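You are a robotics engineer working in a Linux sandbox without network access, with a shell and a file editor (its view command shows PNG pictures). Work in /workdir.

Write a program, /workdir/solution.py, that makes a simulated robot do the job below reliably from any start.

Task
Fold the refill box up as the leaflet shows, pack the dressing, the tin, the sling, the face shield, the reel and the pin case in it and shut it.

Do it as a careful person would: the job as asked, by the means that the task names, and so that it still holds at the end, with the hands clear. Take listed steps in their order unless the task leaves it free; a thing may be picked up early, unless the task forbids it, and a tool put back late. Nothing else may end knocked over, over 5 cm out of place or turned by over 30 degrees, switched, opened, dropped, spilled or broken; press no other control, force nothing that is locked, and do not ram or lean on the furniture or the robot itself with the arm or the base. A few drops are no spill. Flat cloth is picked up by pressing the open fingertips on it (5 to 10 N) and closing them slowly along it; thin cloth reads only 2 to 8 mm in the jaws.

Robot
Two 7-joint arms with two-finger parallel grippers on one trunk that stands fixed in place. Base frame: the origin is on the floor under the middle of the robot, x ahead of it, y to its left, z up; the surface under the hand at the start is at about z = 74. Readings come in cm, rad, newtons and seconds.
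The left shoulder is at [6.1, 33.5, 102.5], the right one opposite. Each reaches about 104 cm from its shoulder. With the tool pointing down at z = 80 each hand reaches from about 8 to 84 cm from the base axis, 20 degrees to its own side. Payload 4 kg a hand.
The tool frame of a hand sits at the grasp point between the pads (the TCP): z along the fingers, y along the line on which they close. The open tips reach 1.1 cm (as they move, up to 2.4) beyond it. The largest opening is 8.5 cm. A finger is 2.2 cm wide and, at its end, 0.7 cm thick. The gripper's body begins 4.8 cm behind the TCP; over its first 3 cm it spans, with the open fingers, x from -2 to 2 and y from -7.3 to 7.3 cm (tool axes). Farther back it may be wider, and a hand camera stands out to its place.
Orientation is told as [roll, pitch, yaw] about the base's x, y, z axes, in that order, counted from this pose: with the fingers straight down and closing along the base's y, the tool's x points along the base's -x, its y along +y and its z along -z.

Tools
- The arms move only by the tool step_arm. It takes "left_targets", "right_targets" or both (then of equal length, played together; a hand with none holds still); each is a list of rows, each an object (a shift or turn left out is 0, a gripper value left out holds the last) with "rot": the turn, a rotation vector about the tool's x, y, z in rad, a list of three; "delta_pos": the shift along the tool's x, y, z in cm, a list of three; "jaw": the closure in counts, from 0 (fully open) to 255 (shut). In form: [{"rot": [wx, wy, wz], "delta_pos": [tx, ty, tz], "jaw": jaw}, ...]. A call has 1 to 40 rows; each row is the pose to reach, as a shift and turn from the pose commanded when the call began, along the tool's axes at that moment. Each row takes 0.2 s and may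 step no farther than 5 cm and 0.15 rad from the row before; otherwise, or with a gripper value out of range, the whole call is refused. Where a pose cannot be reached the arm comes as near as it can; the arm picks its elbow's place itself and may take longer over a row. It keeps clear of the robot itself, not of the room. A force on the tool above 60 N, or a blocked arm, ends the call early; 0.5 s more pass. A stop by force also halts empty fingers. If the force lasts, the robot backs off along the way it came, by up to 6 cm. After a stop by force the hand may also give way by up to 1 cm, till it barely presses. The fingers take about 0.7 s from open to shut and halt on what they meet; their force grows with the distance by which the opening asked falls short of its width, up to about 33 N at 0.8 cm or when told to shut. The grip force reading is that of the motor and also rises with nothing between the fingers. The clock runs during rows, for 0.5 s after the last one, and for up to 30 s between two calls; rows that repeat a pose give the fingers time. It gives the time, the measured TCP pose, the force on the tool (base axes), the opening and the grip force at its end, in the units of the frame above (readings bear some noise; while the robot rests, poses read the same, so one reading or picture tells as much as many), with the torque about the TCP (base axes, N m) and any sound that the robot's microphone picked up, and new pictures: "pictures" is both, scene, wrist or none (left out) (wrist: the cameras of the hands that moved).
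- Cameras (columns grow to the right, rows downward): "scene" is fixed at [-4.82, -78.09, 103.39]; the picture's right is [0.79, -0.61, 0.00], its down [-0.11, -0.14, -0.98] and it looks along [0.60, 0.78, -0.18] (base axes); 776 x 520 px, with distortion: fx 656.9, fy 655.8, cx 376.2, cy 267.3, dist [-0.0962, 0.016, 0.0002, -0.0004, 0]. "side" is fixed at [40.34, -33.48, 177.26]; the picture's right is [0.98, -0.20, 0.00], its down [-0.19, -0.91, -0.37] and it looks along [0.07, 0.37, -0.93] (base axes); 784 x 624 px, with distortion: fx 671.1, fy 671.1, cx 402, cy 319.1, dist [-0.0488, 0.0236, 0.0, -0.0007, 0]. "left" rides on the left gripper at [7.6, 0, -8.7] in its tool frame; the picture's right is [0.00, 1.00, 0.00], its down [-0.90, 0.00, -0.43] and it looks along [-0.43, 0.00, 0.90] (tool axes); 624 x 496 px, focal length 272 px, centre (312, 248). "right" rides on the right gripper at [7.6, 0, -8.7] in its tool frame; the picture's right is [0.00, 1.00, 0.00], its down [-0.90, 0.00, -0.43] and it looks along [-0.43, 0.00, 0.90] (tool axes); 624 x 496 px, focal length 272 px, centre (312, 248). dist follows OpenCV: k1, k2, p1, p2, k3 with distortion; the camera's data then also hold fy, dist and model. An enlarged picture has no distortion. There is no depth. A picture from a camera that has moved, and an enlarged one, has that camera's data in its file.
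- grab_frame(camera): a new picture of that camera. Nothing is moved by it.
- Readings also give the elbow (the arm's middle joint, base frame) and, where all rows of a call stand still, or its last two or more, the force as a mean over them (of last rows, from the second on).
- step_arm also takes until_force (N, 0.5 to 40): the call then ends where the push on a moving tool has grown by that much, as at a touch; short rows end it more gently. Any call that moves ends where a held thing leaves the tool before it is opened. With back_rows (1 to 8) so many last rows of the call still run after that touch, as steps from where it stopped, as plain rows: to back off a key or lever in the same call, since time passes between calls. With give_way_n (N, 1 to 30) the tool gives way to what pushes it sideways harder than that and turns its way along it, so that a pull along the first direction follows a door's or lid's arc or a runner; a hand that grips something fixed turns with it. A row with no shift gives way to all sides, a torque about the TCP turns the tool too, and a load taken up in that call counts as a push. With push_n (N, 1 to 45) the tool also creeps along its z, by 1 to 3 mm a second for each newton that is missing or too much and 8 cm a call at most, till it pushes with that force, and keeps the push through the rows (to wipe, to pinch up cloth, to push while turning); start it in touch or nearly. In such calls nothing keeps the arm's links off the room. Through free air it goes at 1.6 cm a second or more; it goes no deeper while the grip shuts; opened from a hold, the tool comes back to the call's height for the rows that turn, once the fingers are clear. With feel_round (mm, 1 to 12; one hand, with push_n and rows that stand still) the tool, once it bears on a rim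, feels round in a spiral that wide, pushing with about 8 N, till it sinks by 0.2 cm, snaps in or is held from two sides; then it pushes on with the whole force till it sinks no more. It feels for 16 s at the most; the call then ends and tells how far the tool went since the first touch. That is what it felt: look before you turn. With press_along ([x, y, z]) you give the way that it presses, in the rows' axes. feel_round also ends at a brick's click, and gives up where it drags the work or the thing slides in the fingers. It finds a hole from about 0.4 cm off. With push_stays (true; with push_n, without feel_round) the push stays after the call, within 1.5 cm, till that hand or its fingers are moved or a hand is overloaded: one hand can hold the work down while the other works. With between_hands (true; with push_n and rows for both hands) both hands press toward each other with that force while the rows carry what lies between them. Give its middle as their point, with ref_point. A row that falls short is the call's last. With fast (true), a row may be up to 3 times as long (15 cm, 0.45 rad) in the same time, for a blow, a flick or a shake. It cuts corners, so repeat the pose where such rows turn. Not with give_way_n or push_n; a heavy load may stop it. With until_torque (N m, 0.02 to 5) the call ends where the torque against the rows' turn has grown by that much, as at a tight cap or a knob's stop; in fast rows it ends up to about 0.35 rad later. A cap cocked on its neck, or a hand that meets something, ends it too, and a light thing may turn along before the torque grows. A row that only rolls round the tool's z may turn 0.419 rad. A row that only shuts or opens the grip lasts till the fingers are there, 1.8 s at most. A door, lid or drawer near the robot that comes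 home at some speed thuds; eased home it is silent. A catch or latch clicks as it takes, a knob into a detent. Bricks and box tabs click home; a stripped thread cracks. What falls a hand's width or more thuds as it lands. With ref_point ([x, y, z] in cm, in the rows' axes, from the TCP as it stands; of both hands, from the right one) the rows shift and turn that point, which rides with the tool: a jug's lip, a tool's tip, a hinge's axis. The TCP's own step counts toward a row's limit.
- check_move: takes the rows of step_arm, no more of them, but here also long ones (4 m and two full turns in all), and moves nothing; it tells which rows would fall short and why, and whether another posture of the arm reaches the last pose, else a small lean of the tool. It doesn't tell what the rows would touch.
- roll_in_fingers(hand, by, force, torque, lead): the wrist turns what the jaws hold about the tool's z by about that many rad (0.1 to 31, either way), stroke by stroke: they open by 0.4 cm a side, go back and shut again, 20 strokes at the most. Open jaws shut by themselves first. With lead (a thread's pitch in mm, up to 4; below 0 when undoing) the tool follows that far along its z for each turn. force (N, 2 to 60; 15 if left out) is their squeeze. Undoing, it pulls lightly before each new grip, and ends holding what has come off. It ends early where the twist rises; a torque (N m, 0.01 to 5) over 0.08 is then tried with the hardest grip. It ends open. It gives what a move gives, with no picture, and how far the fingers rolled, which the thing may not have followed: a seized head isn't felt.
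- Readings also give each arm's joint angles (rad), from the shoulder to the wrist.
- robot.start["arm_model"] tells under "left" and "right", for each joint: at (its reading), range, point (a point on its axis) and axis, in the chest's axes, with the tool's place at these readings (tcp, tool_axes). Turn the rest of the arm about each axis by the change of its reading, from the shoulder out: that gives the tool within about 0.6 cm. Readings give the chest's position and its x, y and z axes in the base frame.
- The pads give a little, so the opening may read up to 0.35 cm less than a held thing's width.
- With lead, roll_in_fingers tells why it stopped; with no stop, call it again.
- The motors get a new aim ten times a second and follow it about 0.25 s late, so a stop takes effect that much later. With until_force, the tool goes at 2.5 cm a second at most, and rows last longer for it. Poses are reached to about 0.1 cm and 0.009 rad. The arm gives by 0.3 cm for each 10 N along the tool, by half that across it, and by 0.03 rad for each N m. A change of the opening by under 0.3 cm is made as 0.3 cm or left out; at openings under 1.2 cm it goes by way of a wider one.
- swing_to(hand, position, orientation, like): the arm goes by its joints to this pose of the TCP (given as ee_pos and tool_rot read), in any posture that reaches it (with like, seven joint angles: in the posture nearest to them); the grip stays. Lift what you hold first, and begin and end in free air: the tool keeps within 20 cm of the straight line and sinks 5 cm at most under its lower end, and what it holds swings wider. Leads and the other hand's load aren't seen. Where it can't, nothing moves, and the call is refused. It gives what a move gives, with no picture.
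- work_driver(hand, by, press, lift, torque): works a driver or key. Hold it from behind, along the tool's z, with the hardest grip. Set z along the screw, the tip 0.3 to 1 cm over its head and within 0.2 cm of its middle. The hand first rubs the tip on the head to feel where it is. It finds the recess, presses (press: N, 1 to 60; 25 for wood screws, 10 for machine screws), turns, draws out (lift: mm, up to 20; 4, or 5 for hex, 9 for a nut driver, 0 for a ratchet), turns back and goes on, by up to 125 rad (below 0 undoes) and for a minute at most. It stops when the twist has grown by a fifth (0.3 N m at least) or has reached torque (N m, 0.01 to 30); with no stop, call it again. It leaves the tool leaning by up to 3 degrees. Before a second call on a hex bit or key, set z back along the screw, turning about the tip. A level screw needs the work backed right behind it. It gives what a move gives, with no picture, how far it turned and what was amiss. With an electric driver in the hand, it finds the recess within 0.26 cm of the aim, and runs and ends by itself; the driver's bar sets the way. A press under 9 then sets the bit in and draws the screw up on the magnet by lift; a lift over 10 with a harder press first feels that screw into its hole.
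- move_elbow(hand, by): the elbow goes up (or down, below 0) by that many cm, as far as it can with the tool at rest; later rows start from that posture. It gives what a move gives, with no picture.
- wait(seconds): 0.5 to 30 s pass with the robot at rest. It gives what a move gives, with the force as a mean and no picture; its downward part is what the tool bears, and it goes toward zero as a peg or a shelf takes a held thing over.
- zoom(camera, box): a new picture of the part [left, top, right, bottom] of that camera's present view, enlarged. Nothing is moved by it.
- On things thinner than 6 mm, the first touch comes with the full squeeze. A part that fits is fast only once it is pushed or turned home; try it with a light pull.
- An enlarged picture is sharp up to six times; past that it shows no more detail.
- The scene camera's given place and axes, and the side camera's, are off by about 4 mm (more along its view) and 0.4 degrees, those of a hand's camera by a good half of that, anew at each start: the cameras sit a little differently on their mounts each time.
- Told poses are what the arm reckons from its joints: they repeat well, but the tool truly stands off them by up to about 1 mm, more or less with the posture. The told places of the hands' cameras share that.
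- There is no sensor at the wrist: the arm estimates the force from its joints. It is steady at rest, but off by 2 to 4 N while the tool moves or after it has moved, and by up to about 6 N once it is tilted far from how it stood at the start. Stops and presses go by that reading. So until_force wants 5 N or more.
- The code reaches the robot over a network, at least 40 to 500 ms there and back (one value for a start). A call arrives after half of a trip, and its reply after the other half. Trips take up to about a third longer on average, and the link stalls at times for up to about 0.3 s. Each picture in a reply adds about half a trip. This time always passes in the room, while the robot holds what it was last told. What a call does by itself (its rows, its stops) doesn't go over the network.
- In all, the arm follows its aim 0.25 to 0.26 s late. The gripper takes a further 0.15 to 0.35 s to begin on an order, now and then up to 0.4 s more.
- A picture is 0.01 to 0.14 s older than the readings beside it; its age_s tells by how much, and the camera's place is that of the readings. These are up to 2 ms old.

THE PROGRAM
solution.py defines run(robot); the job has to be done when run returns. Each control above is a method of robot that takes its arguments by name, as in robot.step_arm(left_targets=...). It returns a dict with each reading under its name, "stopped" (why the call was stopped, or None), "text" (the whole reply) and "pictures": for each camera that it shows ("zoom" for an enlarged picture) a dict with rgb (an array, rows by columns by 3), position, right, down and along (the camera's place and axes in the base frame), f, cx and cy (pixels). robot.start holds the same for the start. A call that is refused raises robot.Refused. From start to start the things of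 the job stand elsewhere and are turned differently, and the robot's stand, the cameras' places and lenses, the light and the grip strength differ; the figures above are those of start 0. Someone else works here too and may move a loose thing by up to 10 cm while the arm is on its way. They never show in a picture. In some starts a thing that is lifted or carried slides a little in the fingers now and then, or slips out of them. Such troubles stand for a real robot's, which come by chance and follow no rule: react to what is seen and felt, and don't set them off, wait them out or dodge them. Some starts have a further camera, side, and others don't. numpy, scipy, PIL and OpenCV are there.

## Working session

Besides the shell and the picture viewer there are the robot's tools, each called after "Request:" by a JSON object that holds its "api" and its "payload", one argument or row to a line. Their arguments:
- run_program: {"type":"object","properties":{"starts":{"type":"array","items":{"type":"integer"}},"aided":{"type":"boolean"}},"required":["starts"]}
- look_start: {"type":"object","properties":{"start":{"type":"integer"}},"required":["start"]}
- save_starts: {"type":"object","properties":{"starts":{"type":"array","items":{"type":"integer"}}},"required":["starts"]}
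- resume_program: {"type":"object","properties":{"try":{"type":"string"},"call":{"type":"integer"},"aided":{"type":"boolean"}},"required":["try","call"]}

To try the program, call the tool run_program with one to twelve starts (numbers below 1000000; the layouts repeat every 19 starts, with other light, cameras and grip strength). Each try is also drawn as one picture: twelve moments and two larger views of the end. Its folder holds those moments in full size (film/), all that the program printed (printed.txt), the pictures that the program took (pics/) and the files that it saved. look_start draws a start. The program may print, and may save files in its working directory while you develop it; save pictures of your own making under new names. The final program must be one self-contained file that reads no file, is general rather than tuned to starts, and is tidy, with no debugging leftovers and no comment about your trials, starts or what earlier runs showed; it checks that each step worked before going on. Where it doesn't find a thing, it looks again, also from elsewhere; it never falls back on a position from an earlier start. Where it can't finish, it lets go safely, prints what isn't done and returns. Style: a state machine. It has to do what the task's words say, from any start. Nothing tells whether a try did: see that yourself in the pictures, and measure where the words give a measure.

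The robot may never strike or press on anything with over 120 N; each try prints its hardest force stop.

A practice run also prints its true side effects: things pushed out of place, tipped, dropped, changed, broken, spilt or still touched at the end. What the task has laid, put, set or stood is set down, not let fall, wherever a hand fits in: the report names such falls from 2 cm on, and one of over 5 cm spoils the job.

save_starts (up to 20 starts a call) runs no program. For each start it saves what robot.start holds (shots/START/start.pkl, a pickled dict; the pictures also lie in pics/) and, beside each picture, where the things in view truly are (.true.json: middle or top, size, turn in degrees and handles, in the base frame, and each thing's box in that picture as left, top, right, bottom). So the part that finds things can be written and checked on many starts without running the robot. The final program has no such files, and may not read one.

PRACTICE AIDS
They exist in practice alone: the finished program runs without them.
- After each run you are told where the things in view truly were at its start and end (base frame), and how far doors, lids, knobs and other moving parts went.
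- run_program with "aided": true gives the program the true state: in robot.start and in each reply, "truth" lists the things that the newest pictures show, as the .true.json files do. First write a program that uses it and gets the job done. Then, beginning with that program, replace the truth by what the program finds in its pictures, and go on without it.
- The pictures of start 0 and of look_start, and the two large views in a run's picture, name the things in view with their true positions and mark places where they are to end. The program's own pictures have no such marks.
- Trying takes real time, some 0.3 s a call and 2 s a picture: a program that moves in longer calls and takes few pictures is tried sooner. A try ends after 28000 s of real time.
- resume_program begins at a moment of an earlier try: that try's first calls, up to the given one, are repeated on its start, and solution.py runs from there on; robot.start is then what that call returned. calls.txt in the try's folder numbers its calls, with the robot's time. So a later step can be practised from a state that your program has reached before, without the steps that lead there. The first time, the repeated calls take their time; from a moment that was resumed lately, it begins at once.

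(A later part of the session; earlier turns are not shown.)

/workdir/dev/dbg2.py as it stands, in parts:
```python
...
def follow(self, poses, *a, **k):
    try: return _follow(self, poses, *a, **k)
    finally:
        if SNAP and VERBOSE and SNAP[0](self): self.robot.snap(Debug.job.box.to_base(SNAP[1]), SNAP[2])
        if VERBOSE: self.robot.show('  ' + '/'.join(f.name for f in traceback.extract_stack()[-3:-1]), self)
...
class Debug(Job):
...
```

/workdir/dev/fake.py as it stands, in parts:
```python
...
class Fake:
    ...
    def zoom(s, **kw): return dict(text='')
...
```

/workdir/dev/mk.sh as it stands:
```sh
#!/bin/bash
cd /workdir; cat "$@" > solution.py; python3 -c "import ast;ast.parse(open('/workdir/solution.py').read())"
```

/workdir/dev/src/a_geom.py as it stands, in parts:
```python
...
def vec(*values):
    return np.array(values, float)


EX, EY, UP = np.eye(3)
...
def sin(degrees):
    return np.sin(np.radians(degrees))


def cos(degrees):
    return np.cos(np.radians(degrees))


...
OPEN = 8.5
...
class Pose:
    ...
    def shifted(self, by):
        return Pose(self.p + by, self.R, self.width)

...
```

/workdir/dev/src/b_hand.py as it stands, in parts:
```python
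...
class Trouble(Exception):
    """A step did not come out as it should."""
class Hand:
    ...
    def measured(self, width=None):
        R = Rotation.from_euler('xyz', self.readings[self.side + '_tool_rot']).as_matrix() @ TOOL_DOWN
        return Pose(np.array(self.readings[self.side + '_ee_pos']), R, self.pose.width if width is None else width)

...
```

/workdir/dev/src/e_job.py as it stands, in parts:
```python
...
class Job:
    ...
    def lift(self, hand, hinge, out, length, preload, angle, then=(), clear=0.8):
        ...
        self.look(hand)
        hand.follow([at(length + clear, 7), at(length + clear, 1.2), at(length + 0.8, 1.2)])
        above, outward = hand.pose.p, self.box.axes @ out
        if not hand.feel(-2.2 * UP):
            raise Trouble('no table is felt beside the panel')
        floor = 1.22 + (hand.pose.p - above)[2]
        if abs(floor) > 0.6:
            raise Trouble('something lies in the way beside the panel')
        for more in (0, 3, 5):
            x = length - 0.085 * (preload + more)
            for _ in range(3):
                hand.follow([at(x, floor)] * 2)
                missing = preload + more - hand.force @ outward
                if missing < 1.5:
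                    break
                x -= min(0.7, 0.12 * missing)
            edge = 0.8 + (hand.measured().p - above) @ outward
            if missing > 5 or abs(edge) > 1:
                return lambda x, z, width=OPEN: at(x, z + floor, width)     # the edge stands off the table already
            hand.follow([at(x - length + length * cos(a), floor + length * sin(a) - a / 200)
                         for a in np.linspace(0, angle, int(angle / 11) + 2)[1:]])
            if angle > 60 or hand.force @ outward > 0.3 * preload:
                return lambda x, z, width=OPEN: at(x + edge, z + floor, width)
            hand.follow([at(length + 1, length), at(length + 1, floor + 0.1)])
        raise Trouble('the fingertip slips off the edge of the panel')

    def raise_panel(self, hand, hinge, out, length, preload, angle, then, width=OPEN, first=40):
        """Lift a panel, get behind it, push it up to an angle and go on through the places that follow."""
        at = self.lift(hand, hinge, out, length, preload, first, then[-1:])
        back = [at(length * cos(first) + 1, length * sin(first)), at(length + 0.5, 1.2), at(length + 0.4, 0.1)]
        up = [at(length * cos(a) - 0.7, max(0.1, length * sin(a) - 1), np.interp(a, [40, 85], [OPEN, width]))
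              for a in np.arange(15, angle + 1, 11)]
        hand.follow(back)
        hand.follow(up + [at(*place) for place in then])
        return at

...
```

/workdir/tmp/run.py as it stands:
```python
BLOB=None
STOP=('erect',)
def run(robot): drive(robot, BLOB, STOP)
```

```bash
cd /workdir && cat dev/ops.py; echo ------; cat dev/e21.py; echo -----; cat dev/e23.py; echo ----; cat dev/dbg2.py; for f in r.sh g.sh l.sh v.py lib.py; do echo "--- $f"; cat dev/$f; done
```

```text
def bear(S, h, force, zero, against=0 * UP, point=None):
    h.rest = h.pose; point = h.pose.tips() if point is None else point
    want = force * UP + against
    way = -unit(h.arm.give(h.joints, force * UP, point)[0] * vec(.38, .38, 1) + h.arm.give(h.joints, against, point)[0] * .5)
    h.follow([h.pose] * 6, push_n=float(-want @ way), push_stays=True, press_along=(h.pose.R.T @ way).tolist())
    S.show('   bear %s' % way, h); h.zero = zero; h.point = point

def hold(S, h, box, x, y, toward, lean, width=OPEN, force=36, z=0, against=0 * UP):
    toward = unit(toward); across = np.cross(UP, toward)
    P = box.place([tips_at(vec(x, y, z + 1.5 + 1.1 * sin(lean)), leaning(toward, lean), across, width)])[0]
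    if P.R[2, 0] < 0: P = P.flipped()
    h.travel([P], either_way=False); S.show('hold: room=%.1f q=%s' % (h.planned, h.joints), h)
    zero = h.force
    h.feel(-3 * UP, 6); S.show('  touch %s' % box.to_local(h.measured().tips()), h)
    bear(S, h, force, zero, against)

def release(h, up=3):
    if getattr(h, 'rest', None):
        log('   release', h.force, h.measured().p - h.rest.p)
        here = h.measured(); h.pose = Pose(h.against(here, h.force - h.zero, h.point).p, h.rest.R, here.width)
        try: h.follow([Pose(here.p, h.rest.R, here.width), Pose(here.p + up * UP, h.rest.R, here.width)])
        except Trouble as e: log(e)
        log('   released', h.measured().p - h.pose.p); h.rest = None; h.pose = h.measured(); return
    try: h.follow([h.pose.shifted(up * UP)])
    except Trouble as e: log(e)
    h.pose = h.measured()

def park(h, box):
    s = 1 if h.side == 'left' else -1
    p = h.pose.p; h.follow([Pose(vec(p[0], p[1], max(p[2], TABLE + 13)), h.pose.R, h.pose.width), Pose(vec(np.clip(p[0], 40, 55), box.y + s * 24, TABLE + 16), h.pose.R, h.pose.width)])

def lift(S, h, box, hinge, out, L, want, first=40, extra=(), back=True):
    z = leaning(out, 4)
    def at(x, zz, w=OPEN, s=0 * UP): return box.place([finger_at(hinge + out * x + UP * zz + s, z, out, w)])[0]
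    h.travel([at(L + .8, 1.2), at(L * cos(first), L * sin(first))] + [f(at) for f in extra]); S.show('lift: room=%.1f q=%s' % (h.planned, h.joints), h)
    p0 = h.pose
    h.feel(-2.2 * UP); z0 = 1.2 + (h.pose.p - p0.p)[2] + .02
    x = L - .085 * want
    for i in range(4):
        h.follow([at(x, z0)] * 2); f = h.force @ box.axes @ out
        e = L + .8 + (box.axes.T @ (h.measured().p - p0.p)) @ out
        S.show('  z0=%.2f pre=%.2f e=%.2f f=%.1f' % (z0, L - x, e - L, f), h)
        if f > want - 1.5: break
        x -= min(.7, (want - f) * .12)
    d = e - L
    h.follow([at(x - L + L * cos(a), z0 + L * sin(a) - a / 200) for a in np.linspace(0, first, int(first / 11) + 2)[1:]]); S.show('  first', h)
    if back: h.follow([at(L * cos(first) + d + 1, z0 + L * sin(first)), at(e + .5, z0 + 1.2), at(e + .4, z0 + .1)])
    return at, d, z0

def crease(S, h, box, hinge, out, L, want, over=180, dwell=8, slide=0 * UP, narrow=OPEN):
    r2 = L - .9 if L < 5 else 4
    at, d, z0 = lift(S, h, box, hinge, out, L, want, extra=[lambda at: at(-r2 / 2, r2, narrow, slide * .6), lambda at: at(-r2, .4, narrow, slide)])
    arc = lambda r, a: at(r * cos(a) + d * .5, r * sin(a) + z0 + .25, narrow, slide * np.clip((a - 96) / 40, 0, 1))
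    h.follow([at(L * cos(a) + d - .7, z0 + max(.1, L * sin(a) - 1.0), np.interp(a, [50, 90], [OPEN, narrow])) for a in (15, 26, 37, 48, 59, 70, 80, 90)]
             + [arc(r2, a) for a in np.linspace(112, over, 6)] + [arc(r2, over)] * dwell); S.show('  over', h)
    h.follow([arc(r2, a) for a in np.linspace(over, 70, 4)[1:]] + [arc(r2 + 3, 70)]); S.show('  back')

def side(S, h, box, sx, y, back=True):
    L = 5.0
    at, d, z0 = lift(S, h, box, vec(sx * 10.66, y, 0), sx * EX, L, 13, extra=[lambda at: at(0, 4)])
    h.follow([at(L * cos(a) + d - .7, z0 + max(.1, L * sin(a) - 1.0)) for a in (15, 26, 37, 48, 59, 70)] + [at(d + .4, 4)] + [at(d - .3, 4)] * 3); S.show('  up', h)
    if back: h.follow([at(d + 4.6, 3.6), at(d + 4.6, 9)]); S.show('  back')

def preroll(S, h, box):
    L = 5.05
    at, d, z0 = lift(S, h, box, vec(0, -12.9, 0), -EY, L, 12, first=50, extra=[lambda at: at(-3.6, .5, 4)])
    F = lambda y, z, lean=4, w=4: box.place([finger_at(vec(0, y - d, z + z0), leaning(-EY, lean), -EY, w)])[0]
    h.follow([at(L * cos(a) + d - .7, z0 + max(.1, L * sin(a) - 1.0), np.interp(a, [37, 80], [OPEN, 4])) for a in (15, 26, 37, 48, 59, 70, 80)]
             + [F(-12.2, 4.0), F(-11, 3.6), F(-10, 2.8), F(-9.5, 1.8), F(-9.3, 1.0)] + [F(-9.3, .2)] * 10); S.show('  p3', h)
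    h.follow([F(-9.5, 2), F(-11.5, 4), F(-14.5, 4.5), F(-15, 8, w=OPEN)]); S.show('  back')

def fwset(S, h, box):
    at, d, z0 = lift(S, h, box, vec(-2.5, -7.66, 0), -EY, 5.2, 12, first=68, back=False)
    h.follow([at(6.5, 4), at(7, 9)]); S.show('  set', h)

def straddle(S, h, box):
    along = unit(-UP + EX * .27 - EY * .25)
    P = lambda z: box.place([finger_at(vec(11.3, 2.5, z), along, EX, 8)])[0]
    h.follow([P(3.6)], step=.7, angle=.06); S.show('  straddle', h)
    h.feel(-2.5 * UP, 7); S.show('  touch %s' % box.to_local(h.measured().tips()), h)
    h.press(35); S.show('  held %s' % box.to_local(h.measured().tips()), h)

def corner(box, x, y, z, theta, lean, w):
    u = vec(cos(theta), -sin(theta), 0); v = np.cross(UP, u)
    return box.place([finger_at(vec(x, y, z) - 1.1 * v, leaning(u, lean), u, w)])[0]

def diagonal(S, h, box):
    C = lambda *a: corner(box, *a)
    sn = lambda: S.snap(box.to_base(vec(-5, -6, 3)), 70)
    a = [C(-11.0, -13.3, 1.0, 60, 9, OPEN), C(-10.0, -13.3, 1.0, 60, 9, OPEN), C(-8.6, -13.3, 1.8, 60, 9, OPEN), C(-7.2, -13.3, 2.1, 60, 9, OPEN), C(-6.2, -13.3, 2.1, 60, 9, OPEN), C(-6.2, -13.3, 1.2, 60, 9, OPEN)]
    b = [C(-6.2, -7.66 - 5.3 * cos(t) + .3, 5.0 * sin(t) - 1.4, 60, np.interp(t, [30, 90], [9, 0]), OPEN) for t in np.linspace(32, 90, 7)]
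    c = [C(-6.2, -7.5, 3.5, 60, 22, OPEN), C(-5, -7.5, 3.5, 90, 24, OPEN)]
    d = [C(-5, -7.5, z, 90, l, w) for z, l, w in ((3.7, 28, 4.6), (2.3, 19, 3.9), (2.0, 8, 2.5), (2.0, 0, 1.4))]
    h.travel(a + b + c + d); S.show('diag: room=%.1f q=%s' % (h.planned, h.joints), h); sn()
    h.follow(a[1:], step=1); S.show(' a', h); sn()
    h.follow(b, step=1); S.show(' b', h); sn()
    h.follow(c[:1], angle=.07); S.show(' c1', h); sn()
    h.follow(c[1:]); S.show(' c2', h)
    for i, q in enumerate(d):
        h.follow(smooth(h.pose, q, 5) + [q]); S.show(' d%d' % i, h); sn()

def smooth(a, b, n):
    b = b if b.R[:, 1] @ a.R[:, 1] > 0 else b.flipped()
    spin = rotvec(a.R.T @ b.R)
    return [Pose(a.p + (b.p - a.p) * t, a.R @ turn(spin * t), a.width + (b.width - a.width) * t) for t in np.arange(1, n + 1) / n]

def raise_lid(S, h, box):
    at, d, z0 = lift(S, h, box, vec(0, 12.56, 0), EY, 14.45, 10, first=45, back=False)

def fork(box, bw, ld, r, lean, w=4, x=0):
    phi = bw + ld
    P = vec(x, 7.66 + 4.9 * cos(bw) + r * cos(phi) + .15 * sin(phi), .15 + 4.9 * sin(bw) + r * sin(phi) - .15 * cos(phi))
    along = leaning(EY, lean); upper = vec(0, -cos(lean), sin(lean))
    s = np.sign(upper @ vec(0, -sin(phi), cos(phi)))
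    Q = box.place([tips_at(P - 1.1 * upper * s, along, EX, w)])[0]
    return Q if Q.R[2, 0] > 0 else Q.flipped()

def rim(S, h, box, lean=50, force=15):
    Q = box.place([tips_at(vec(0, -7.3 + 1.1 * cos(lean), 6.5 + 1.1 * sin(lean)), leaning(-EY, lean), EX, 4)])[0]
    h.travel([Q]); zero = h.force
    h.feel(-3 * UP, 6); S.show('  touch %s' % box.to_local(h.measured().tips()), h); bear(S, h, force, zero)

def flap(S, h, box, over=102):
    L = 4.1
    at, d, z0 = lift(S, h, box, vec(0, 26.85, 0), EY, L, 13)
    h.follow([at(L * cos(a) + d - .7, z0 + max(.1, L * sin(a) - 1.0)) for a in (15, 26, 37, 48, 59, 70, 80)] + [at(3 * cos(over) + .15 + d * .5, 3)] * 9); S.show('  over', h)
    h.follow([at(3.2, 2.5), at(3.2, 6)]); S.show('  back')

def backwall(S, h, box):
    def G(phi, lean, w, r=19.2):
        along = leaning(-EY, lean)
        return box.place([tips_at(vec(0, 7.66 + r * cos(phi), .15 + r * sin(phi)) - 1.5 * along, along, EY, w)])[0]
    up = [G(p, max(0, (p - 20) * .68), 0) for p in (10, 20, 30, 40, 50, 60, 70, 80, 90, 97)]
    P = [G(0, 0, 7).shifted(5 * UP), G(0, 0, 7)] + up
    h.travel(P); S.show('above room=%.1f' % h.planned, h)
    h.follow([P[1]], step=2); h.follow([G(0, 0, 0)] * 6); S.show('pinch', h)
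    h.follow(up + up[-1:] * 8, step=2, carrying=True); S.show(' up', h)
    h.follow([G(p, (p - 35) * .8, 0) for p in (85, 70, 55)], step=2); S.show(' down', h)
    h.follow([G(55, 16, 5)] * 3 + [G(55, 16, 5).shifted(6 * UP)]); S.show(' off', h)

def shut(S, L, R, box):
    sn = lambda: S.snap(box.to_base(vec(0, -2, 6)), 90)
    def push(bw, ld, r, lean):
        phi = bw + ld; along = leaning(EY, lean); rear = vec(0, cos(lean), -sin(lean))
        P = vec(0, 7.66 + 4.9 * cos(bw) + min(r, 14.4) * cos(phi) + .15 * sin(phi), .15 + 4.9 * sin(bw) + min(r, 14.4) * sin(phi) - .15 * cos(phi))
        P = P + along * max(0, r - 14.4) + rear * .75 * (phi < 180 - lean)
        return box.place([finger_at(P, along, -EY, OPEN)])[0]
    cage = lambda lean, y=7.87: box.place([finger_at(vec(0, y, 3.8), leaning(EY, lean), EY, OPEN)])[0]
    def T(y, z, lean=35): return box.place([tips_at(vec(0, y - 1.1 * cos(lean), z - 1.1 * sin(lean)), leaning(-EY, lean), EX, 4)])[0]
    def edge(bw, ld, r, lean, roll=0):
        phi = bw + ld; along = leaning(EY, lean); rear = vec(0, cos(lean), -sin(lean))
        P = vec(0, 7.66 + 4.9 * cos(bw) + min(r, 14.4) * cos(phi) + .15 * sin(phi), .15 + 4.9 * sin(bw) + min(r, 14.4) * sin(phi) - .15 * cos(phi))
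        return box.place([tips_at(P + along * max(0, r - 14.4) + rear * 1.1, along, EX * cos(roll) + rear * sin(roll), .6)])[0]
    P = [edge(22, 0, 16.8, 12).shifted(box.axes @ EY * 1.5), edge(22, 2, 16.8, 12), edge(38, 4, 16.8, 12), edge(55, 7, 16.6, 12), edge(72, 10, 12.5, 16), edge(88, 13, 11.5, 20), edge(90, 25, 10, 26)]
    Q = [edge(90, 30, 9.5, 28, 45), edge(90, 35, 9, 30, 90)]
    Q += smooth(Q[-1], push(90, 40, 8.5, 33), 8)
    C = [push(90, 52, 7.8, 35), cage(35), cage(33)]
    L.travel(P + Q + C + [cage(10)], height=19); S.show('L room %.1f' % L.planned, L)
    L.follow(P[1:], step=2); S.show(' p', L)
    L.follow(Q, step=1); S.show(' rolled', L)
    L.follow(C, step=1); S.show(' caged', L); sn()
    release(R, .25); R.shift(-7 * R.pose.R[:, 2]); S.show(' R off', L)
    R.follow([T(-12, 12), T(-8.2, 11)]); S.show(' R over', R)
    for y, z in ((-7.7, 9.3), (-7.0, 8.4), (-5.7, 7.8)):
        R.follow([T(y, z)], step=.6); S.show(' tuck', L, R)
    sn()
    L.follow([cage(27.5)], angle=.04); S.show(' L71', L, R)
    R.follow([T(-5.9, 6.8)], step=.6); S.show(' tuck', L, R)
    L.follow([cage(22)], angle=.04); S.show(' L76', L, R); sn()
    R.follow([T(-9, 7.5), T(-16, 14)], step=2); S.show(' away', L)
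    for lean in (15, 9, 6):
        L.follow([cage(lean)], angle=.04); S.show(' lean%d' % lean, L)
    S.wait(seconds=6); sn()
    L.shift(box.axes @ vec(0, .5, .8), step=.3); S.show('up1', L); L.shift(vec(0, 0, 1), step=.3); S.show('up2', L); L.shift(vec(0, 0, 8), step=1); S.show('free', L); sn()
    S.wait(seconds=10); L.shift(UP); S.show('later', L)
------
def run(robot):
    S = Spy(robot); L, R = hands(S); box = Frame(50.4, 19.2, -1)
    park(L, box)
    hold(S, R, box, 0, 15, vec(0, -1, 0), 34, width=5)
    crease(S, L, S.frame(), vec(10.2, 21.8, 0), EX, 4.1, 13, narrow=5)
    crease(S, L, S.frame(), vec(-10.2, 21.8, 0), -EX, 4.1, 13, narrow=5)
    flap(S, L, S.frame())
    L.shift(8 * UP); release(R); R.shift(10 * UP)
    rim(S, R, S.frame())
    backwall(S, L, S.frame())
    S.snap(box.to_base(vec(0, 8, 8)), 130)
-----
def run(robot):
    S = Spy(robot); L, R = hands(S); box = Frame(51.3, 19.2, -2)
    sn = lambda: S.snap(box.to_base(vec(0, -2, 6)), 90)
    cage = lambda lean, y=7.87: box.place([finger_at(vec(0, y, 3.8), leaning(EY, lean), EY, OPEN)])[0]
    def T(y, z, lean=35): return box.place([tips_at(vec(0, y - 1.1 * cos(lean), z - 1.1 * sin(lean)), leaning(-EY, lean), EX, 4)])[0]
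    log('camera dirs', box.axes.T @ L.pose.R[:, 0], box.axes.T @ R.pose.R[:, 0], gap(L.arm.balls(L.pose, L.joints), R.arm.balls(R.pose, R.joints)))
    log(R.room([T(-6, 6.4, 25)]))
    R.follow([T(-6.0, 6.5, 25)], step=.6, angle=.06); S.show(' tuck', L, R)
    for lean, y in ((22, -6.0), (19, -6.15), (16, -6.35)):
        R.follow([T(y, 6.5, 25)], step=.6)
        L.follow([cage(lean)], angle=.04); S.show(' lean%d' % lean, L, R)
    sn()
    R.follow([T(-9, 7.5), T(-16, 14)], step=2); S.show(' away', L)
    for lean in (12, 9, 6):
        L.follow([cage(lean)], angle=.04); S.show(' lean%d' % lean, L)
    S.wait(seconds=6); sn()
    L.shift(box.axes @ vec(0, .5, .8), step=.3); S.show('up1', L); L.shift(vec(0, 0, 1), step=.3); S.show('up2', L); L.shift(vec(0, 0, 8), step=1); S.show('free', L); sn()
    S.wait(seconds=10); L.shift(UP); S.show('later', L)
----


# ---- development only
import pickle, base64, traceback
np.set_printoptions(precision=2, suppress=True, linewidth=200)
_log = open('log.txt', 'w')
def log(*a): print(*a, file=_log, flush=True)
TRUE_NAME = lambda n: n.replace('near', 'left').replace('far', 'right').replace('flap', 'lid flap').replace('wing', 'lid wing')
def lowest(h):
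    p = h.measured(h.opening); return p.tips()[2] - 1.1 * abs(p.R[2, 0]) - p.width / 2 * abs(p.R[2, 1]) - TABLE
class Spy:
    def __init__(s, robot, n=0):
        s.r = robot; s.start = robot.start; s.Refused = robot.Refused; s.n = n; s.truth = robot.start.get('truth'); s.last = dict(robot.start); s.known = {}; s.note(); s.cams = {}
        if 'arm_model' not in s.start: s.start = {**s.start, **MODEL}
    def note(s):
        for x in s.truth or []: s.known[x['name'].replace('refill box ', '')] = dict(x, n=s.n)
    def __getattr__(s, name):
        def f(**kw):
            r = getattr(s.r, name)(**kw); s.n += 1; s.last.update(r); s.reply = r
            if r.get('truth'): s.truth = r['truth']; s.note()
            ex = [l for l in r['text'].split('\n') if not l.startswith(('time', 'left_', 'right_', 'chest', 'left joints', 'right joints')) and 'times; it has' not in l and 'force on the tool changed' not in l and l.strip() and name not in ('zoom', 'grab_frame')]
            if ex: log('      (%d %s)' % (s.n, name), ' / '.join(ex)[:200])
            return r
        return f
    def angles(s):
        if 'refill box' not in s.known: return ''
        ab = lambda k: ''.join(w[0] for w in k.split()).upper(); b = s.known['refill box']
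        t = ' '.join(f"{ab(k)}={v['now']:.0f}" for k, v in sorted(s.known.items()) if 'now' in v and abs(v['now']) > .5 and v['n'] >= b['n'])
        return t + f" box={b['centre'][0]},{b['centre'][1]},{b['yaw']:.0f}" + (f",z{b['centre'][2]},t{b['tilt']}" if b['tilt'] else '')
    def show(s, tag, *hands):
        log(f"[{s.n}] {tag} t={s.last['time']:.0f}", *(f"|{h.side[0]} e={h.measured().p - h.pose.p} F={h.force} w={h.opening:.2f} z={lowest(h):.2f}" for h in hands), s.angles())
    def snap(s, P, half=65, cam='scene'):
        if cam not in s.cams: s.cams[cam] = (s.r.start.get('pictures') or {}).get(cam) or s.grab_frame(camera=cam)['pictures'][cam]
        c = s.cams[cam]; d = P - np.array(c['position']); z = d @ c['along']; u = c['f'] * (d @ c['right']) / z + c['cx']; v = c['f'] * (d @ c['down']) / z + c['cy']
        H, Wd = c['rgb'].shape[:2]; hv = half * H / Wd; u = np.clip(u, half, Wd - half); v = np.clip(v, hv, H - hv)
        s.zoom(camera=cam, box=[int(u - half), int(v - hv), int(u + half), int(v + hv)])
VERBOSE = True; SNAP = None
_follow = Hand.follow
def follow(self, poses, *a, **k):
    try: return _follow(self, poses, *a, **k)
    finally:
        if SNAP and VERBOSE and SNAP[0](self): self.robot.snap(Debug.job.box.to_base(SNAP[1]), SNAP[2])
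        if VERBOSE: self.robot.show('  ' + '/'.join(f.name for f in traceback.extract_stack()[-3:-1]), self)
Hand.follow = follow
_agree = agreement
def agreement(*a):
    r = _agree(*a); Debug.agreed = r
    if r[0] < .88 or r[1] < 200: log('     weak fit %.2f %d' % r, vec(a[1].x, a[1].y, a[1].yaw))
    return r
def plain(x):
    if isinstance(x, Hand): return ('#hand', x.side)
    if isinstance(x, (Frame, Pose, Table)): return ('#' + type(x).__name__, plain(x.__dict__))
    if isinstance(x, dict): return {k: plain(v) for k, v in x.items()}
    if isinstance(x, (list, tuple)): return type(x)(plain(v) for v in x)
    return x
def unplain(x, job):
    if isinstance(x, tuple) and x and isinstance(x[0], str) and x[0].startswith('#'):
        if x[0] == '#hand': return getattr(job, x[1])
        o = object.__new__(globals()[x[0][1:]]); o.__dict__.update(unplain(x[1], job)); return o
    if isinstance(x, dict): return {k: unplain(v, job) for k, v in x.items()}
    if isinstance(x, (list, tuple)): return type(x)(unplain(v, job) for v in x)
    return x
class Debug(Job):
    def picture(self, hand):
        v = super().picture(hand); S = self.robot; p = dict(S.reply['pictures'][hand.side]); p['rgb'] = cv2.imencode('.png', p['rgb'])[1]
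        pickle.dump(dict(picture=p, side=hand.side, error=np.median(self.camera_errors[hand.side] or [np.zeros(4)], axis=0), balls=hand.other.balls(), pose=plain(hand.measured()), opening=hand.opening,
                         box=self.box and (self.box.x, self.box.y, self.box.yaw), angles=dict(self.angles), known=S.known, by=[f.name for f in traceback.extract_stack()[-4:-1]]), open('v%03d.pkl' % S.n, 'wb'))
        return v
    def locate(self, views, free=()):
        super().locate(views, free); S = self.robot; t = S.known.get('refill box'); b = self.box
        log(f'[{S.n}] LOOK', vec(b.x, b.y, b.yaw), 'err', vec(b.x - t['centre'][0], b.y - t['centre'][1], b.yaw - t['yaw']) if t else '', '%.2f %d' % self.agreed,
            *(f"{n}={self.angles[n]:.0f}({S.known.get(TRUE_NAME(n), {}).get('now', np.nan):.0f})" for n in free))
    def save(self, state):
        skip = ('robot', 'left', 'right', 'readings', 'arm', 'other', 'kin')
        d = {k: plain({a: b for a, b in o.__dict__.items() if a not in skip}) for k, o in (('job', self), ('left', self.left), ('right', self.right))}
        pickle.dump(dict(d, state=state, n=self.robot.n, known=self.robot.known), open('s%03d.pkl' % self.robot.n, 'wb'))
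        self.robot.show('STATE ' + state)
    def load(self, blob):
        d = pickle.loads(base64.b64decode(blob))
        for k, o in (('job', self), ('left', self.left), ('right', self.right)): o.__dict__.update(unplain(d[k], self))
        self.robot.n = d['n']; self.robot.known = {**d['known'], **self.robot.known}
        return d['state']

def drive(robot, blob=None, stop=(), state=None, prepare=None):
    j = Debug(Spy(robot)); first = j.load(blob) if blob else 'survey'; state = state or first
    Debug.job = j
    if prepare: prepare(j)
    try:
        while state:
            j.save(state)
            if state in stop: break
            state = j.step(state) if hasattr(j, 'step') else getattr(j, state)()
        else: j.save('end')
    except Exception:
        log(traceback.format_exc(limit=-3)); j.robot.show('EXC', j.left, j.right)
    return j
_travel = Hand.travel
def travel(self, work, *a, **k):
    try: return _travel(self, work, *a, **k)
    except Trouble as e:
        if 'no free way' in str(e):
            pickle.dump(dict(readings={k: v for k, v in self.readings.items() if k not in ('pictures', 'truth')}, side=self.side, work=plain(list(work)), pose=plain(self.pose), other=plain(self.other.pose), walls=self.walls, a=a, k=k), open('noway%03d.pkl' % self.robot.n, 'wb'))
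        raise
Hand.travel = travel
--- r.sh
#!/bin/bash
# r.sh <snapshot pkl or -> <stop state or -> [extra py file]
cd /workdir
{ if [ "$1" = - ]; then echo "BLOB=None"; else echo "BLOB='$(base64 -w0 $1)'"; fi
  echo "STOP=('$2',)"; echo "def run(robot): drive(robot, BLOB, STOP)"; } > tmp/run.py
dev/y.sh tmp/run.py $3
--- g.sh
#!/bin/bash
# short log of all starts of the last run
cd /workdir; n=${1:-$(ls runs | tail -1 | cut -c1-3)}
for d in runs/${n}_*; do echo "== $d"; grep -h "LOOK\|STATE\|EXC\|Trouble\|TROUBLE\|weak\|Error\|^      (" $d/log.txt | cut -c1-${2:-170} | sed 's/e=\[0. 0. 0.\] //g; s/  */ /g'; done; date
--- l.sh
#!/bin/bash
cd /workdir; d=$(ls -d runs/* | tail -1); cut -c1-${1:-190} $d/log.txt | sed 's/e=\[0. 0. 0.\] //g; s/  */ /g'; ls $d/pics/*zoom.png >/dev/null 2>&1 && python3 dev/sheet.py - 'pics/*zoom.png' ${2:-3} ${3:-520}; date
--- v.py
exec(open('/workdir/dev/lib.py').read())
ims=[]
for f in sys.argv[1:]:
    v,d=load(f); b=Frame(*d['box']) if d['box'] else None
    a=overlay(v,[b.to_base(c) for c in folded(d['angles'])] if b else []); cv2.putText(a,f[5:],(3,14),0,.6,(0,0,255),1); ims.append(a)
sheet(ims,1 if len(ims)<3 else 2,1100 if len(ims)<3 else 800)
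--- lib.py
import glob
for f in sorted(glob.glob('/workdir/dev/src/[a-d]_*.py')): exec(compile(open(f).read(), f, 'exec'))
import pickle, json, sys
np.set_printoptions(precision=2, suppress=True, linewidth=200)
def truth0(k):
    d={}
    for f in sorted(glob.glob(f'/workdir/shots/{k}/pics/*.true.json')):
        for x in json.load(open(f))['things']: d[x['name']]=x
    return d
def overlay(v, solids=(), ch='card'):
    a=np.clip(v.rgb*200./np.percentile(v.rgb,90),0,255).astype('u1')[...,::-1].copy()
    b=cv2.cvtColor(np.clip(getattr(v,ch)*120+128,0,255).astype('u1'),cv2.COLOR_GRAY2BGR)
    for s in solids:
        h=cv2.convexHull(np.round(np.clip(v.project(s),-3000,3000)*16).astype(np.int32))
        cv2.polylines(b,[h],True,(0,0,255),1,cv2.LINE_AA,4)
    return np.hstack([a,b])
def sheet(ims, cols, w, path='/workdir/tmp/a.png'):
    ims=[cv2.resize(i,(w,int(w*i.shape[0]/i.shape[1])),interpolation=cv2.INTER_AREA) for i in ims]
    while len(ims)%cols: ims.append(ims[0]*0)
    cv2.imwrite(path,np.vstack([np.hstack(ims[i:i+cols]) for i in range(0,len(ims),cols)]))
def load(f):
    d=pickle.load(open(f,'rb')); p=dict(d['picture']); p['rgb']=cv2.imdecode(p['rgb'],1)
    return View(p,d['error']).read_colours(d['balls']),d
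def bright(v): return np.clip(v.rgb*200./np.percentile(v.rgb,90),0,255).astype('u1')[...,::-1].copy()
```

```bash
cd /workdir && ls start0/pics pics tmp; ls runs | tail -30; cat dev/y.sh; ls runs/049_start1 runs/049_start1/pics | head -80
```

```text
pics:

start0/pics:
000_left.json
000_left.png
000_right.json
000_right.png
000_scene.json
000_scene.png
000_side.json
000_side.png

tmp:
a.png
b.png
c.py
fit.py
log.txt
maps.py
q.py
run.py
sides_a.png
sides_b.png
t1.py
t2.py
t3.py
t4.py
table0.pkl
table1.pkl
table14.pkl
table15.pkl
table16.pkl
table17.pkl
table18.pkl
table2.pkl
table3.pkl
table5.pkl
table6.pkl
table8.pkl
walls.py
x.py
036_start10
037_start10
038_start10
039_start10
040_start10
041_start10
042_start0
042_start1
042_start14
042_start15
042_start16
042_start17
042_start18
042_start2
042_start3
042_start5
042_start6
042_start8
043_start0
043_start15
043_start6
044_start0
045_start1
045_start15
045_start3
046_start1
047_start1
047_start18
048_start1
049_start1
#!/bin/bash
cd /workdir; dev/mk.sh dev/src/[a-e]_*.py dev/model.py dev/dbg2.py "$@"
runs/049_start1:
calls.txt
film
film.png
log.txt
pics
printed.txt
s086.pkl
s100.pkl
s108.pkl
solution.py
v088.pkl
v100.pkl
v102.pkl
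v108.pkl
v110.pkl
v119.pkl

runs/049_start1/pics:
111_right.json
111_right.png
114_right.json
114_right.png
127_right.json
127_right.png
130_right.json
130_right.png
137_right.json
137_right.png
139_right.json
139_right.png
149_right.json
149_right.png
```

View /workdir/start0/pics/000_scene.png

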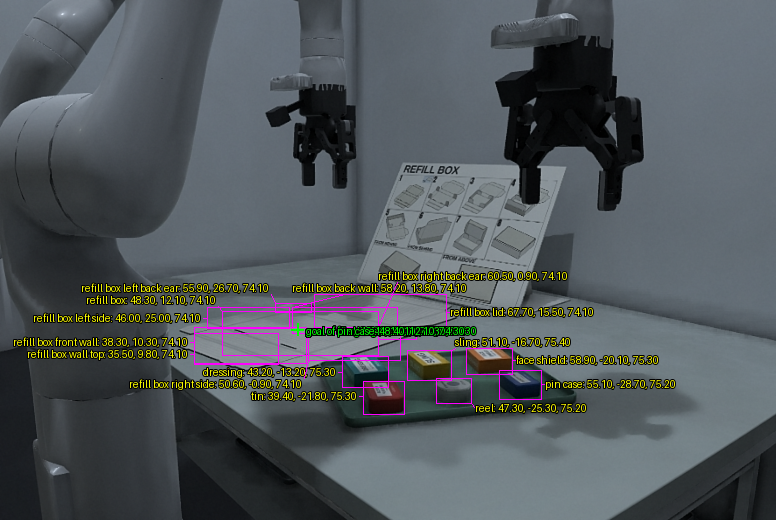

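```bash
cd /workdir && ls runs | head -12; ls runs/001*/pics runs/002*/pics | head -40; cat dev/mk.sh; cat dev/e1.py
```

```text
002_start0
003_start10
004_start0
005_start0
006_start0
007_start0
008_start0
009_start0
010_start0
011_start0
012_start0
013_start0
runs/002_start0/pics:
000_left.json
000_left.png
000_right.json
000_right.png
000_scene.json
000_scene.png
000_side.json
000_side.png
001_zoom.json
001_zoom.png
002_zoom.json
002_zoom.png
003_zoom.json
003_zoom.png
004_zoom.json
004_zoom.png
005_zoom.json
005_zoom.png
006_zoom.json
006_zoom.png
007_zoom.json
007_zoom.png
#!/bin/bash
cd /workdir; cat "$@" > solution.py; python3 -c "import ast;ast.parse(open('/workdir/solution.py').read())"
def run(robot):
    g = Rig(robot)
    print(type(g.truth), str(g.truth)[:300])
    c, yaw = g.box(); B = rz(yaw)
    # camera straight down over the blank
    R = ry(25.5) @ R0
    for (y, z) in ((3, 30), ):
        cam = c + B @ V(0, y, z)
        r = g.go('left', cam - R @ V(7.6, 0, -8.7), R, pictures='wrist'); g.show(); g.angles()
        print(r['text'])
        for b in ([110, 0, 320, 167], [300, 0, 510, 167], [110, 140, 320, 307], [300, 140, 510, 307], [110, 280, 320, 447], [300, 280, 510, 447]):
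            r = g.call('zoom', camera='left', box=b)
    g.go('right', V(30, -40, 90), rz(-37.6) @ R0); g.show()
    g.call('grab_frame', camera='scene')
    g.call('zoom', camera='scene', box=[300, 0, 776, 400])
    g.go('right', V(30, -40, 90), rz(52.4) @ R0, 255); g.show()
    g.call('zoom', camera='scene', box=[300, 0, 776, 400])
    print(g.last['text'])ls: cannot access 'runs/001*/pics': No such file or directory
```

```bash
cd /workdir && ls runs/003_start10/pics; ls tmp dev/*.png 2>/dev/null | head -3; grep -l leaflet -r dev/*.py; python3 - <<'E'
import cv2,glob
for f in sorted(glob.glob('runs/002_start0/pics/*zoom.png'))+sorted(glob.glob('runs/003_start10/pics/*zoom.png')): print(f, cv2.imread(f).shape)
E
cat runs/003_start10/solution.py | tail -22
```

```text
000_left.json
000_left.png
000_right.json
000_right.png
000_scene.json
000_scene.png
000_side.json
000_side.png
001_zoom.json
001_zoom.png
002_zoom.json
002_zoom.png
003_zoom.json
003_zoom.png
tmp:
a.png
b.png
runs/002_start0/pics/001_zoom.png (519, 776, 3)
runs/002_start0/pics/002_zoom.png (519, 776, 3)
runs/002_start0/pics/003_zoom.png (519, 776, 3)
runs/002_start0/pics/004_zoom.png (519, 776, 3)
runs/002_start0/pics/005_zoom.png (519, 776, 3)
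runs/002_start0/pics/006_zoom.png (630, 784, 3)
runs/002_start0/pics/007_zoom.png (630, 784, 3)
runs/003_start10/pics/001_zoom.png (630, 784, 3)
runs/003_start10/pics/002_zoom.png (630, 784, 3)
runs/003_start10/pics/003_zoom.png (630, 784, 3)
import cv2, numpy as np
def run(robot):
    for n,(cam,box) in enumerate([('side',[260,50,390,155]),('side',[385,50,515,155]),('side',[320,55,460,200])]):
        r=robot.zoom(camera=cam,box=box)
    print(r['text'])
    print(robot.start['truth'] if 'truth' in robot.start else None)
    print([k for k in dir(robot)])
```

```bash
cd /workdir && python3 - <<'E'
import cv2,glob,numpy as np
ims=[cv2.imread(f) for f in sorted(glob.glob('runs/002_start0/pics/*zoom.png'))[:5]]
ims=[np.clip(i*220./np.percentile(i,95),0,255).astype('u1') for i in ims]
ims.append(ims[0]*0)
cv2.imwrite('tmp/a.png',np.vstack([np.hstack(ims[i:i+2]) for i in (0,2,4)]))
E
```

```text
(no output)
```

View /workdir/tmp/a.png

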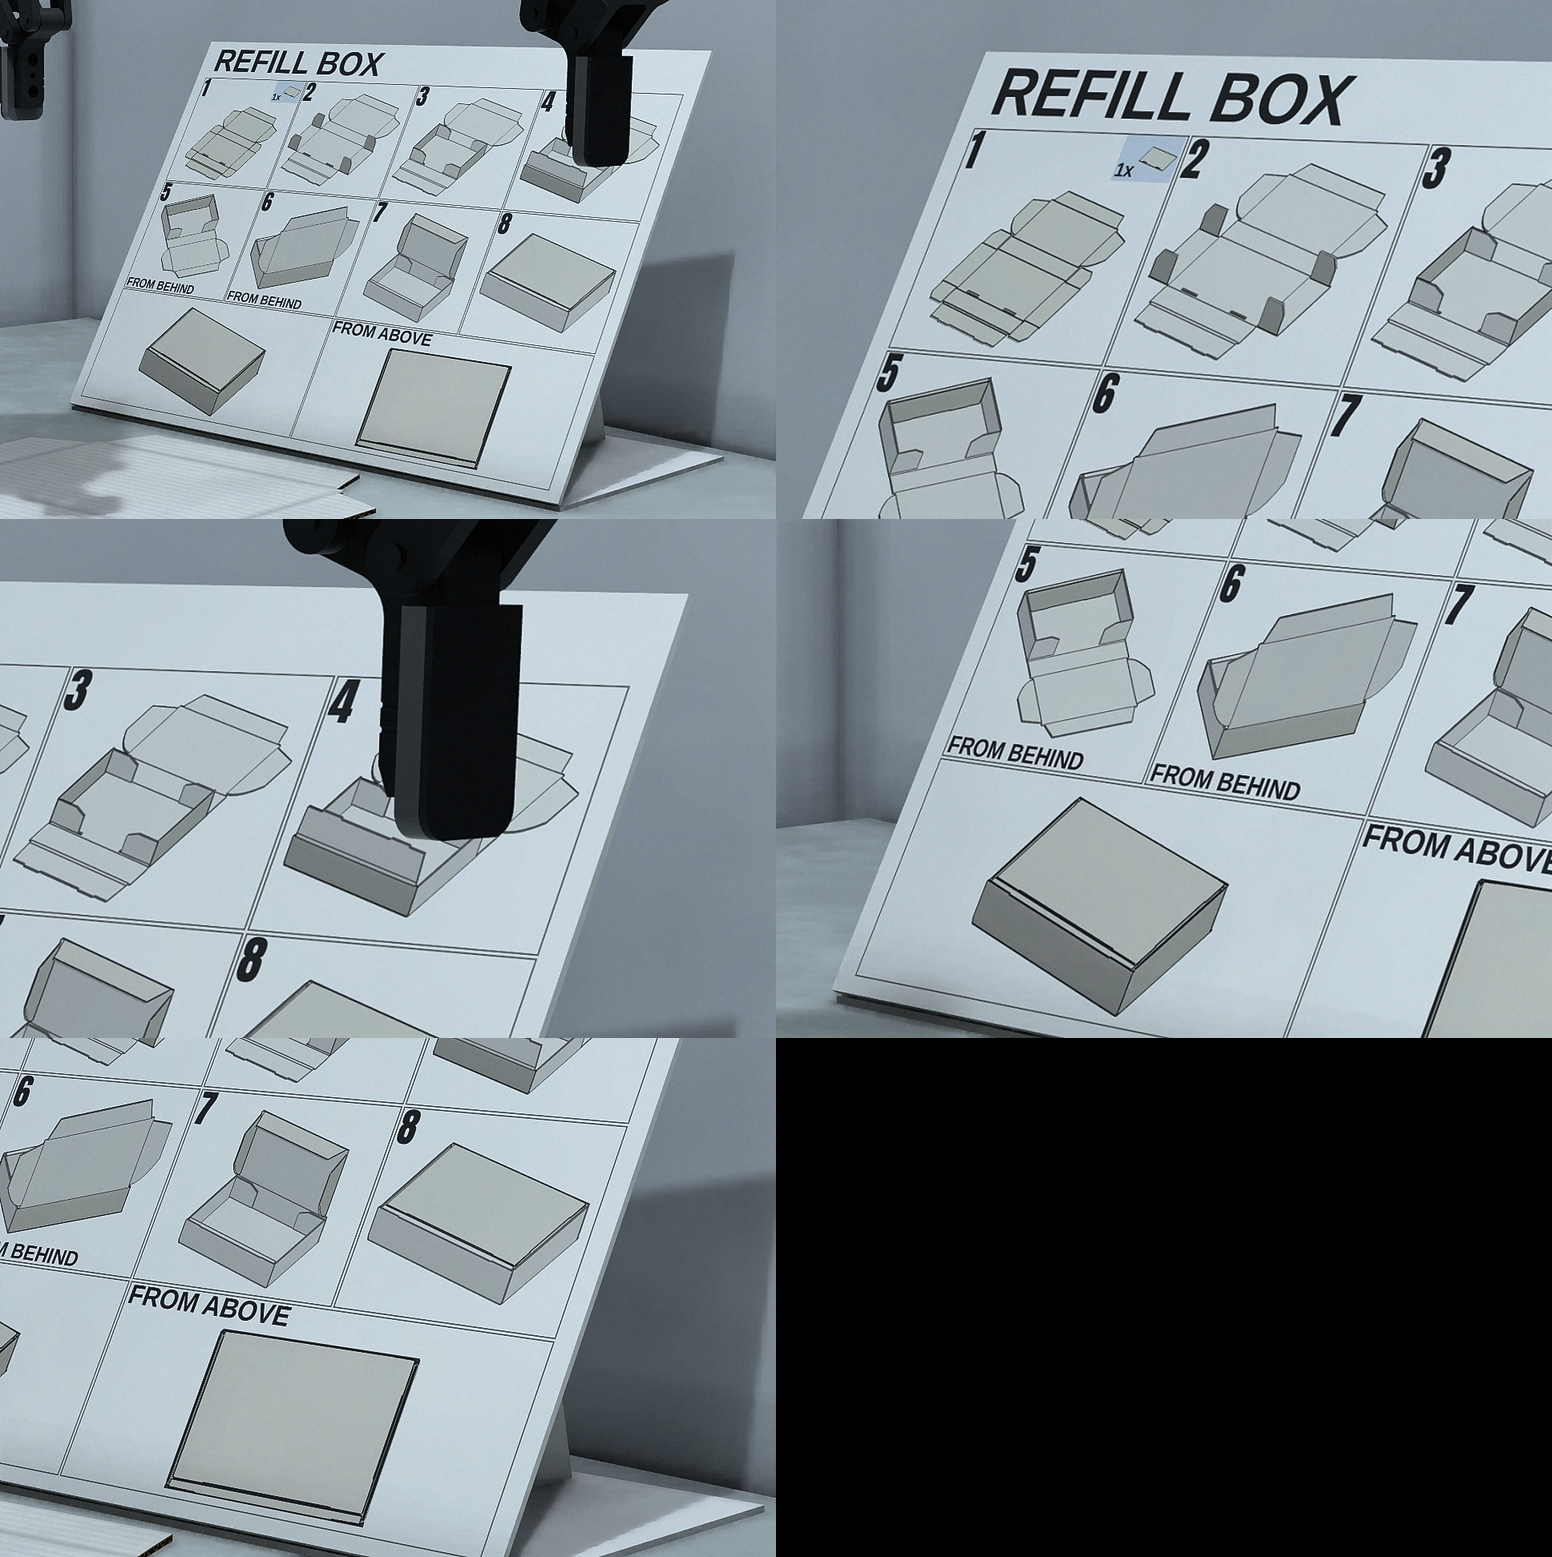

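```bash
cd /workdir && cut -c1-200 runs/049_start1/log.txt | sed 's/e=\[0. 0. 0.\] //g; s/  */ /g; s/LBE=[0-9]* //; s/RBE=[0-9]* //; s/RFE=[0-9]* //; s/LFE=[0-9]* //' | head -70
```

```text
[86] STATE crease_inner_wall t=179 box=46.9,16.7,-1
[87] travel/travel t=182 |r e=[-0.04 0.09 0.03] F=[ 0.1 -1.1 -0.3] w=8.52 box=46.9,16.7,-1
[88] LOOK [47.02 16.63 -1.25] err [ 0.12 -0.07 -0.25] 0.99 1011
[89] raise_panel/lift t=185 |r e=[-0.11 0.09 -0.02] F=[ 0.9 0.2 -0.5] w=8.52 box=46.9,16.7,-1
[90] feel/shift t=187 |r F=[-0.4 -0.1 -0.2] w=8.52 box=46.9,16.7,-1
[91] raise_panel/lift t=188 |r e=[ 0.05 -0.84 -0.08] F=[ -1.7 -12.6 1.9] w=8.56 box=46.9,16.7,-1
[92] raise_panel/lift t=190 |r e=[ 0.08 -0.67 0.22] F=[ -2.9 -12.2 7. ] w=8.56 IW=30 WT=22 box=47.0,16.8,-1
[93] crease_inner_wall/raise_panel t=191 |r e=[ 0.02 0.05 -0.02] F=[ 1. -0.9 0.1] w=8.52 IW=10 WT=6 box=47.0,16.8,-1
[94] crease_inner_wall/raise_panel t=194 |r e=[ 0.09 -0.3 0.04] F=[ 1.5 -3.9 0.5] w=4.12 FW=9 IW=93 WT=24 box=47.0,16.8,-1
[95] drive/crease_inner_wall t=195 |r e=[ 0.07 -0.24 -0.02] F=[ 0.2 -4.2 1. ] w=4.12 FW=6 IW=119 WT=23 box=47.0,16.8,-1
[96] drive/crease_inner_wall t=197 |r e=[ 0.06 -0.15 0.03] F=[-0.1 -3.9 1.7] w=4.08 FW=2 IW=137 WT=22 box=47.0,16.8,-1
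[97] drive/crease_inner_wall t=198 |r e=[ 0.03 -0.11 0.1 ] F=[1.1 0. 3.5] w=4.08 IW=150 WT=20 box=47.0,16.8,-1
[98] drive/crease_inner_wall t=199 |r e=[ 0.07 -0.03 0.32] F=[-0.3 0.9 5.9] w=4.08 IW=154 WT=22 box=47.0,16.8,-1
[99] drive/crease_inner_wall t=202 |r e=[-0.04 0.06 -0.04] F=[-1.4 1.4 0.1] w=8.47 IW=83 WT=10 box=47.0,16.8,-1
[100] LOOK [47.02 16.68 -1.38] err [ 0.02 -0.12 -0.38] 0.98 873 wall top=60(10) inner wall=30(83)
[100] STATE raise_front_wall t=202 IW=83 WT=10 box=47.0,16.8,-1
[101] travel/travel t=204 |r e=[-0.03 0.05 -0.01] F=[ 0.6 0.3 -1.4] w=8.47 IW=83 WT=10 box=47.0,16.8,-1
[102] LOOK [47. 16.7 -1.31] err [-0. -0.1 -0.31] 0.99 990
[103] raise_front_wall/lift t=207 |r e=[-0.03 0.06 -0.05] F=[-0.4 -1.5 0.2] w=8.47 IW=83 WT=10 box=47.0,16.8,-1
[104] feel/shift t=209 |r F=[1.2 1.5 1.4] w=8.47 IW=83 WT=10 box=47.0,16.8,-1
[105] raise_front_wall/lift t=210 |r e=[ 0.12 -1.12 -0.17] F=[ -1.6 -17.2 5.1] w=8.56 IW=84 WT=10 box=47.0,17.0,-2
[106] raise_front_wall/lift t=212 |r e=[ 0.14 -0.14 0.66] F=[-2. -4.9 12.1] w=8.56 FW=74 IW=84 WT=12 box=47.0,17.1,-2
[107] drive/raise_front_wall t=215 |r e=[ 0.05 0.02 -0.08] F=[0. 0.1 0.4] w=8.47 FW=35 IW=84 WT=10 box=47.0,17.1,-2
[108] LOOK [47. 16.65 -2.31] err [-0. -0.45 -0.31] 0.97 891 front wall=35(35)
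[108] STATE raise_near_side t=215 FW=35 IW=84 WT=10 box=47.0,17.1,-2
[109] travel/travel t=220 |r e=[ 0.04 -0.01 -0.07] F=[ 0.5 0.6 -0.2] w=8.47 FW=35 box=47.0,17.1,-2
[110] LOOK [47.05 16.65 -2. ] err [ 0.05 -0.45 0. ] 0.96 1098
[111] raise_panel/lift t=223 |r e=[ 0.01 0.02 -0.1 ] F=[-0.9 -0.5 -3.1] w=8.47 FW=35 box=47.0,17.0,-2
[112] feel/shift t=225 |r F=[ 0.6 -1.2 -1.1] w=8.47 FW=35 box=47.0,17.0,-2
[113] raise_panel/lift t=226 |r e=[0.01 0.13 0.22] F=[-1.4 1.2 2.3] w=8.52 FW=35 IW=84 box=47.0,17.0,-2
[114] raise_panel/lift t=228 |r e=[-0.09 0.08 0.21] F=[-2.9 1.2 3.4] w=8.52 FW=35 IW=84 box=47.0,17.0,-2
[115] raise_panel/lift t=229 |r e=[-0.1 0.08 0.17] F=[-2.1 -0.8 5.2] w=8.52 FW=35 IW=84 box=47.0,17.0,-2
[116] raise_side/raise_panel t=230 |r e=[0.02 0. 0. ] F=[ 0.5 -0.5 -0.2] w=8.47 FW=35 box=47.0,17.0,-2
[117] raise_side/raise_panel t=233 |r e=[ 0.02 0.01 -0.1 ] F=[-0.5 0.4 0. ] w=8.47 FW=35 IW=84 box=47.0,17.0,-2
[118] drive/raise_near_side t=236 |r e=[0.01 0. 0.04] F=[ 0.4 0. -1.8] w=8.47 FW=35 box=47.0,17.0,-2
[119] LOOK [47.1 16.63 -1.44] err [ 0.1 -0.37 0.56] 0.97 1289 near side=4(0)
Traceback (most recent call last):
 File "solution.py", line 1087, in drive
 state = j.step(state) if hasattr(j, 'step') else getattr(j, state)()
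 ~~~~~~~~~~~~~~~~~^^
 File "solution.py", line 950, in raise_near_side
 self.expect(self.right, 'near side', 30)
 ~~~~~~~~~~~^^^^^^^^^^^^^^^^^^^^^^^^^^^^^
 File "solution.py", line 742, in expect
 raise Trouble(f'the {name} stands at {self.angles[name]:.0f} degrees')
<run_path>.Trouble: the near side stands at 4 degrees

[119] EXC t=236 |l e=[ 0.15 0.35 -0.03] F=[-1.3 3.9 34.3] w=5.28 |r e=[0.01 0. 0.04] F=[ 0.4 0. -1.8] w=8.47 FW=35 box=47.0,17.0,-2
```

```bash
cd /workdir && python3 - <<'E'
p='dev/src/e_job.py'; s=open(p).read()
old=s[s.index("        for more in (0, 3, 5):"):s.index("    def raise_panel(")]
new='''        for more in (0, 3, 5):
            x, low = length - 0.085 * (preload + more), floor - 0.15 - more / 30
            hand.follow([at(length + 0.8, low), at(x, low), at(x, low)])
            for _ in range(2):
                missing = preload + more - hand.force @ outward
                if missing > 1.5:
                    x -= min(0.7, 0.12 * missing)
                    hand.follow([at(x, low)] * 2)
            moved = hand.measured().p - above
            edge, rise = 0.8 + moved @ outward, 1.22 + moved[2] - floor
            if hand.force @ outward > preload - 5 and abs(edge) < 1 and rise < 0.15:
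                hand.follow([at(x - length + length * cos(a), floor + length * sin(a) - a / 200)
                             for a in np.linspace(0, angle, int(angle / 11) + 2)[1:]])
                if angle > 60 or hand.force @ outward > 0.3 * preload:
                    return lambda x, z, width=OPEN: at(x + edge, z + floor, width)
            elif rise < 0.1:                                                # the edge stands off the table already
                return lambda x, z, width=OPEN: at(x, z + floor, width)
            hand.follow([hand.pose.shifted(UP), at(length + 1, 1.2 + (hand.pose.p - above)[2] + 1), at(length + 1, floor + 0.1)])
        raise Trouble('the fingertip slips off the edge of the panel')

'''
s=s.replace(old,new); open(p,'w').write(s)
E
cat > tmp/x.py <<'E'
SNAP=(lambda h: h.side=='right' and Debug.job.held and Debug.job.held[0]=='astride', vec(-5,-6,3), 70)
E
dev/r.sh runs/049_start1/s108.pkl - tmp/x.py
```

```text
(no output)
```

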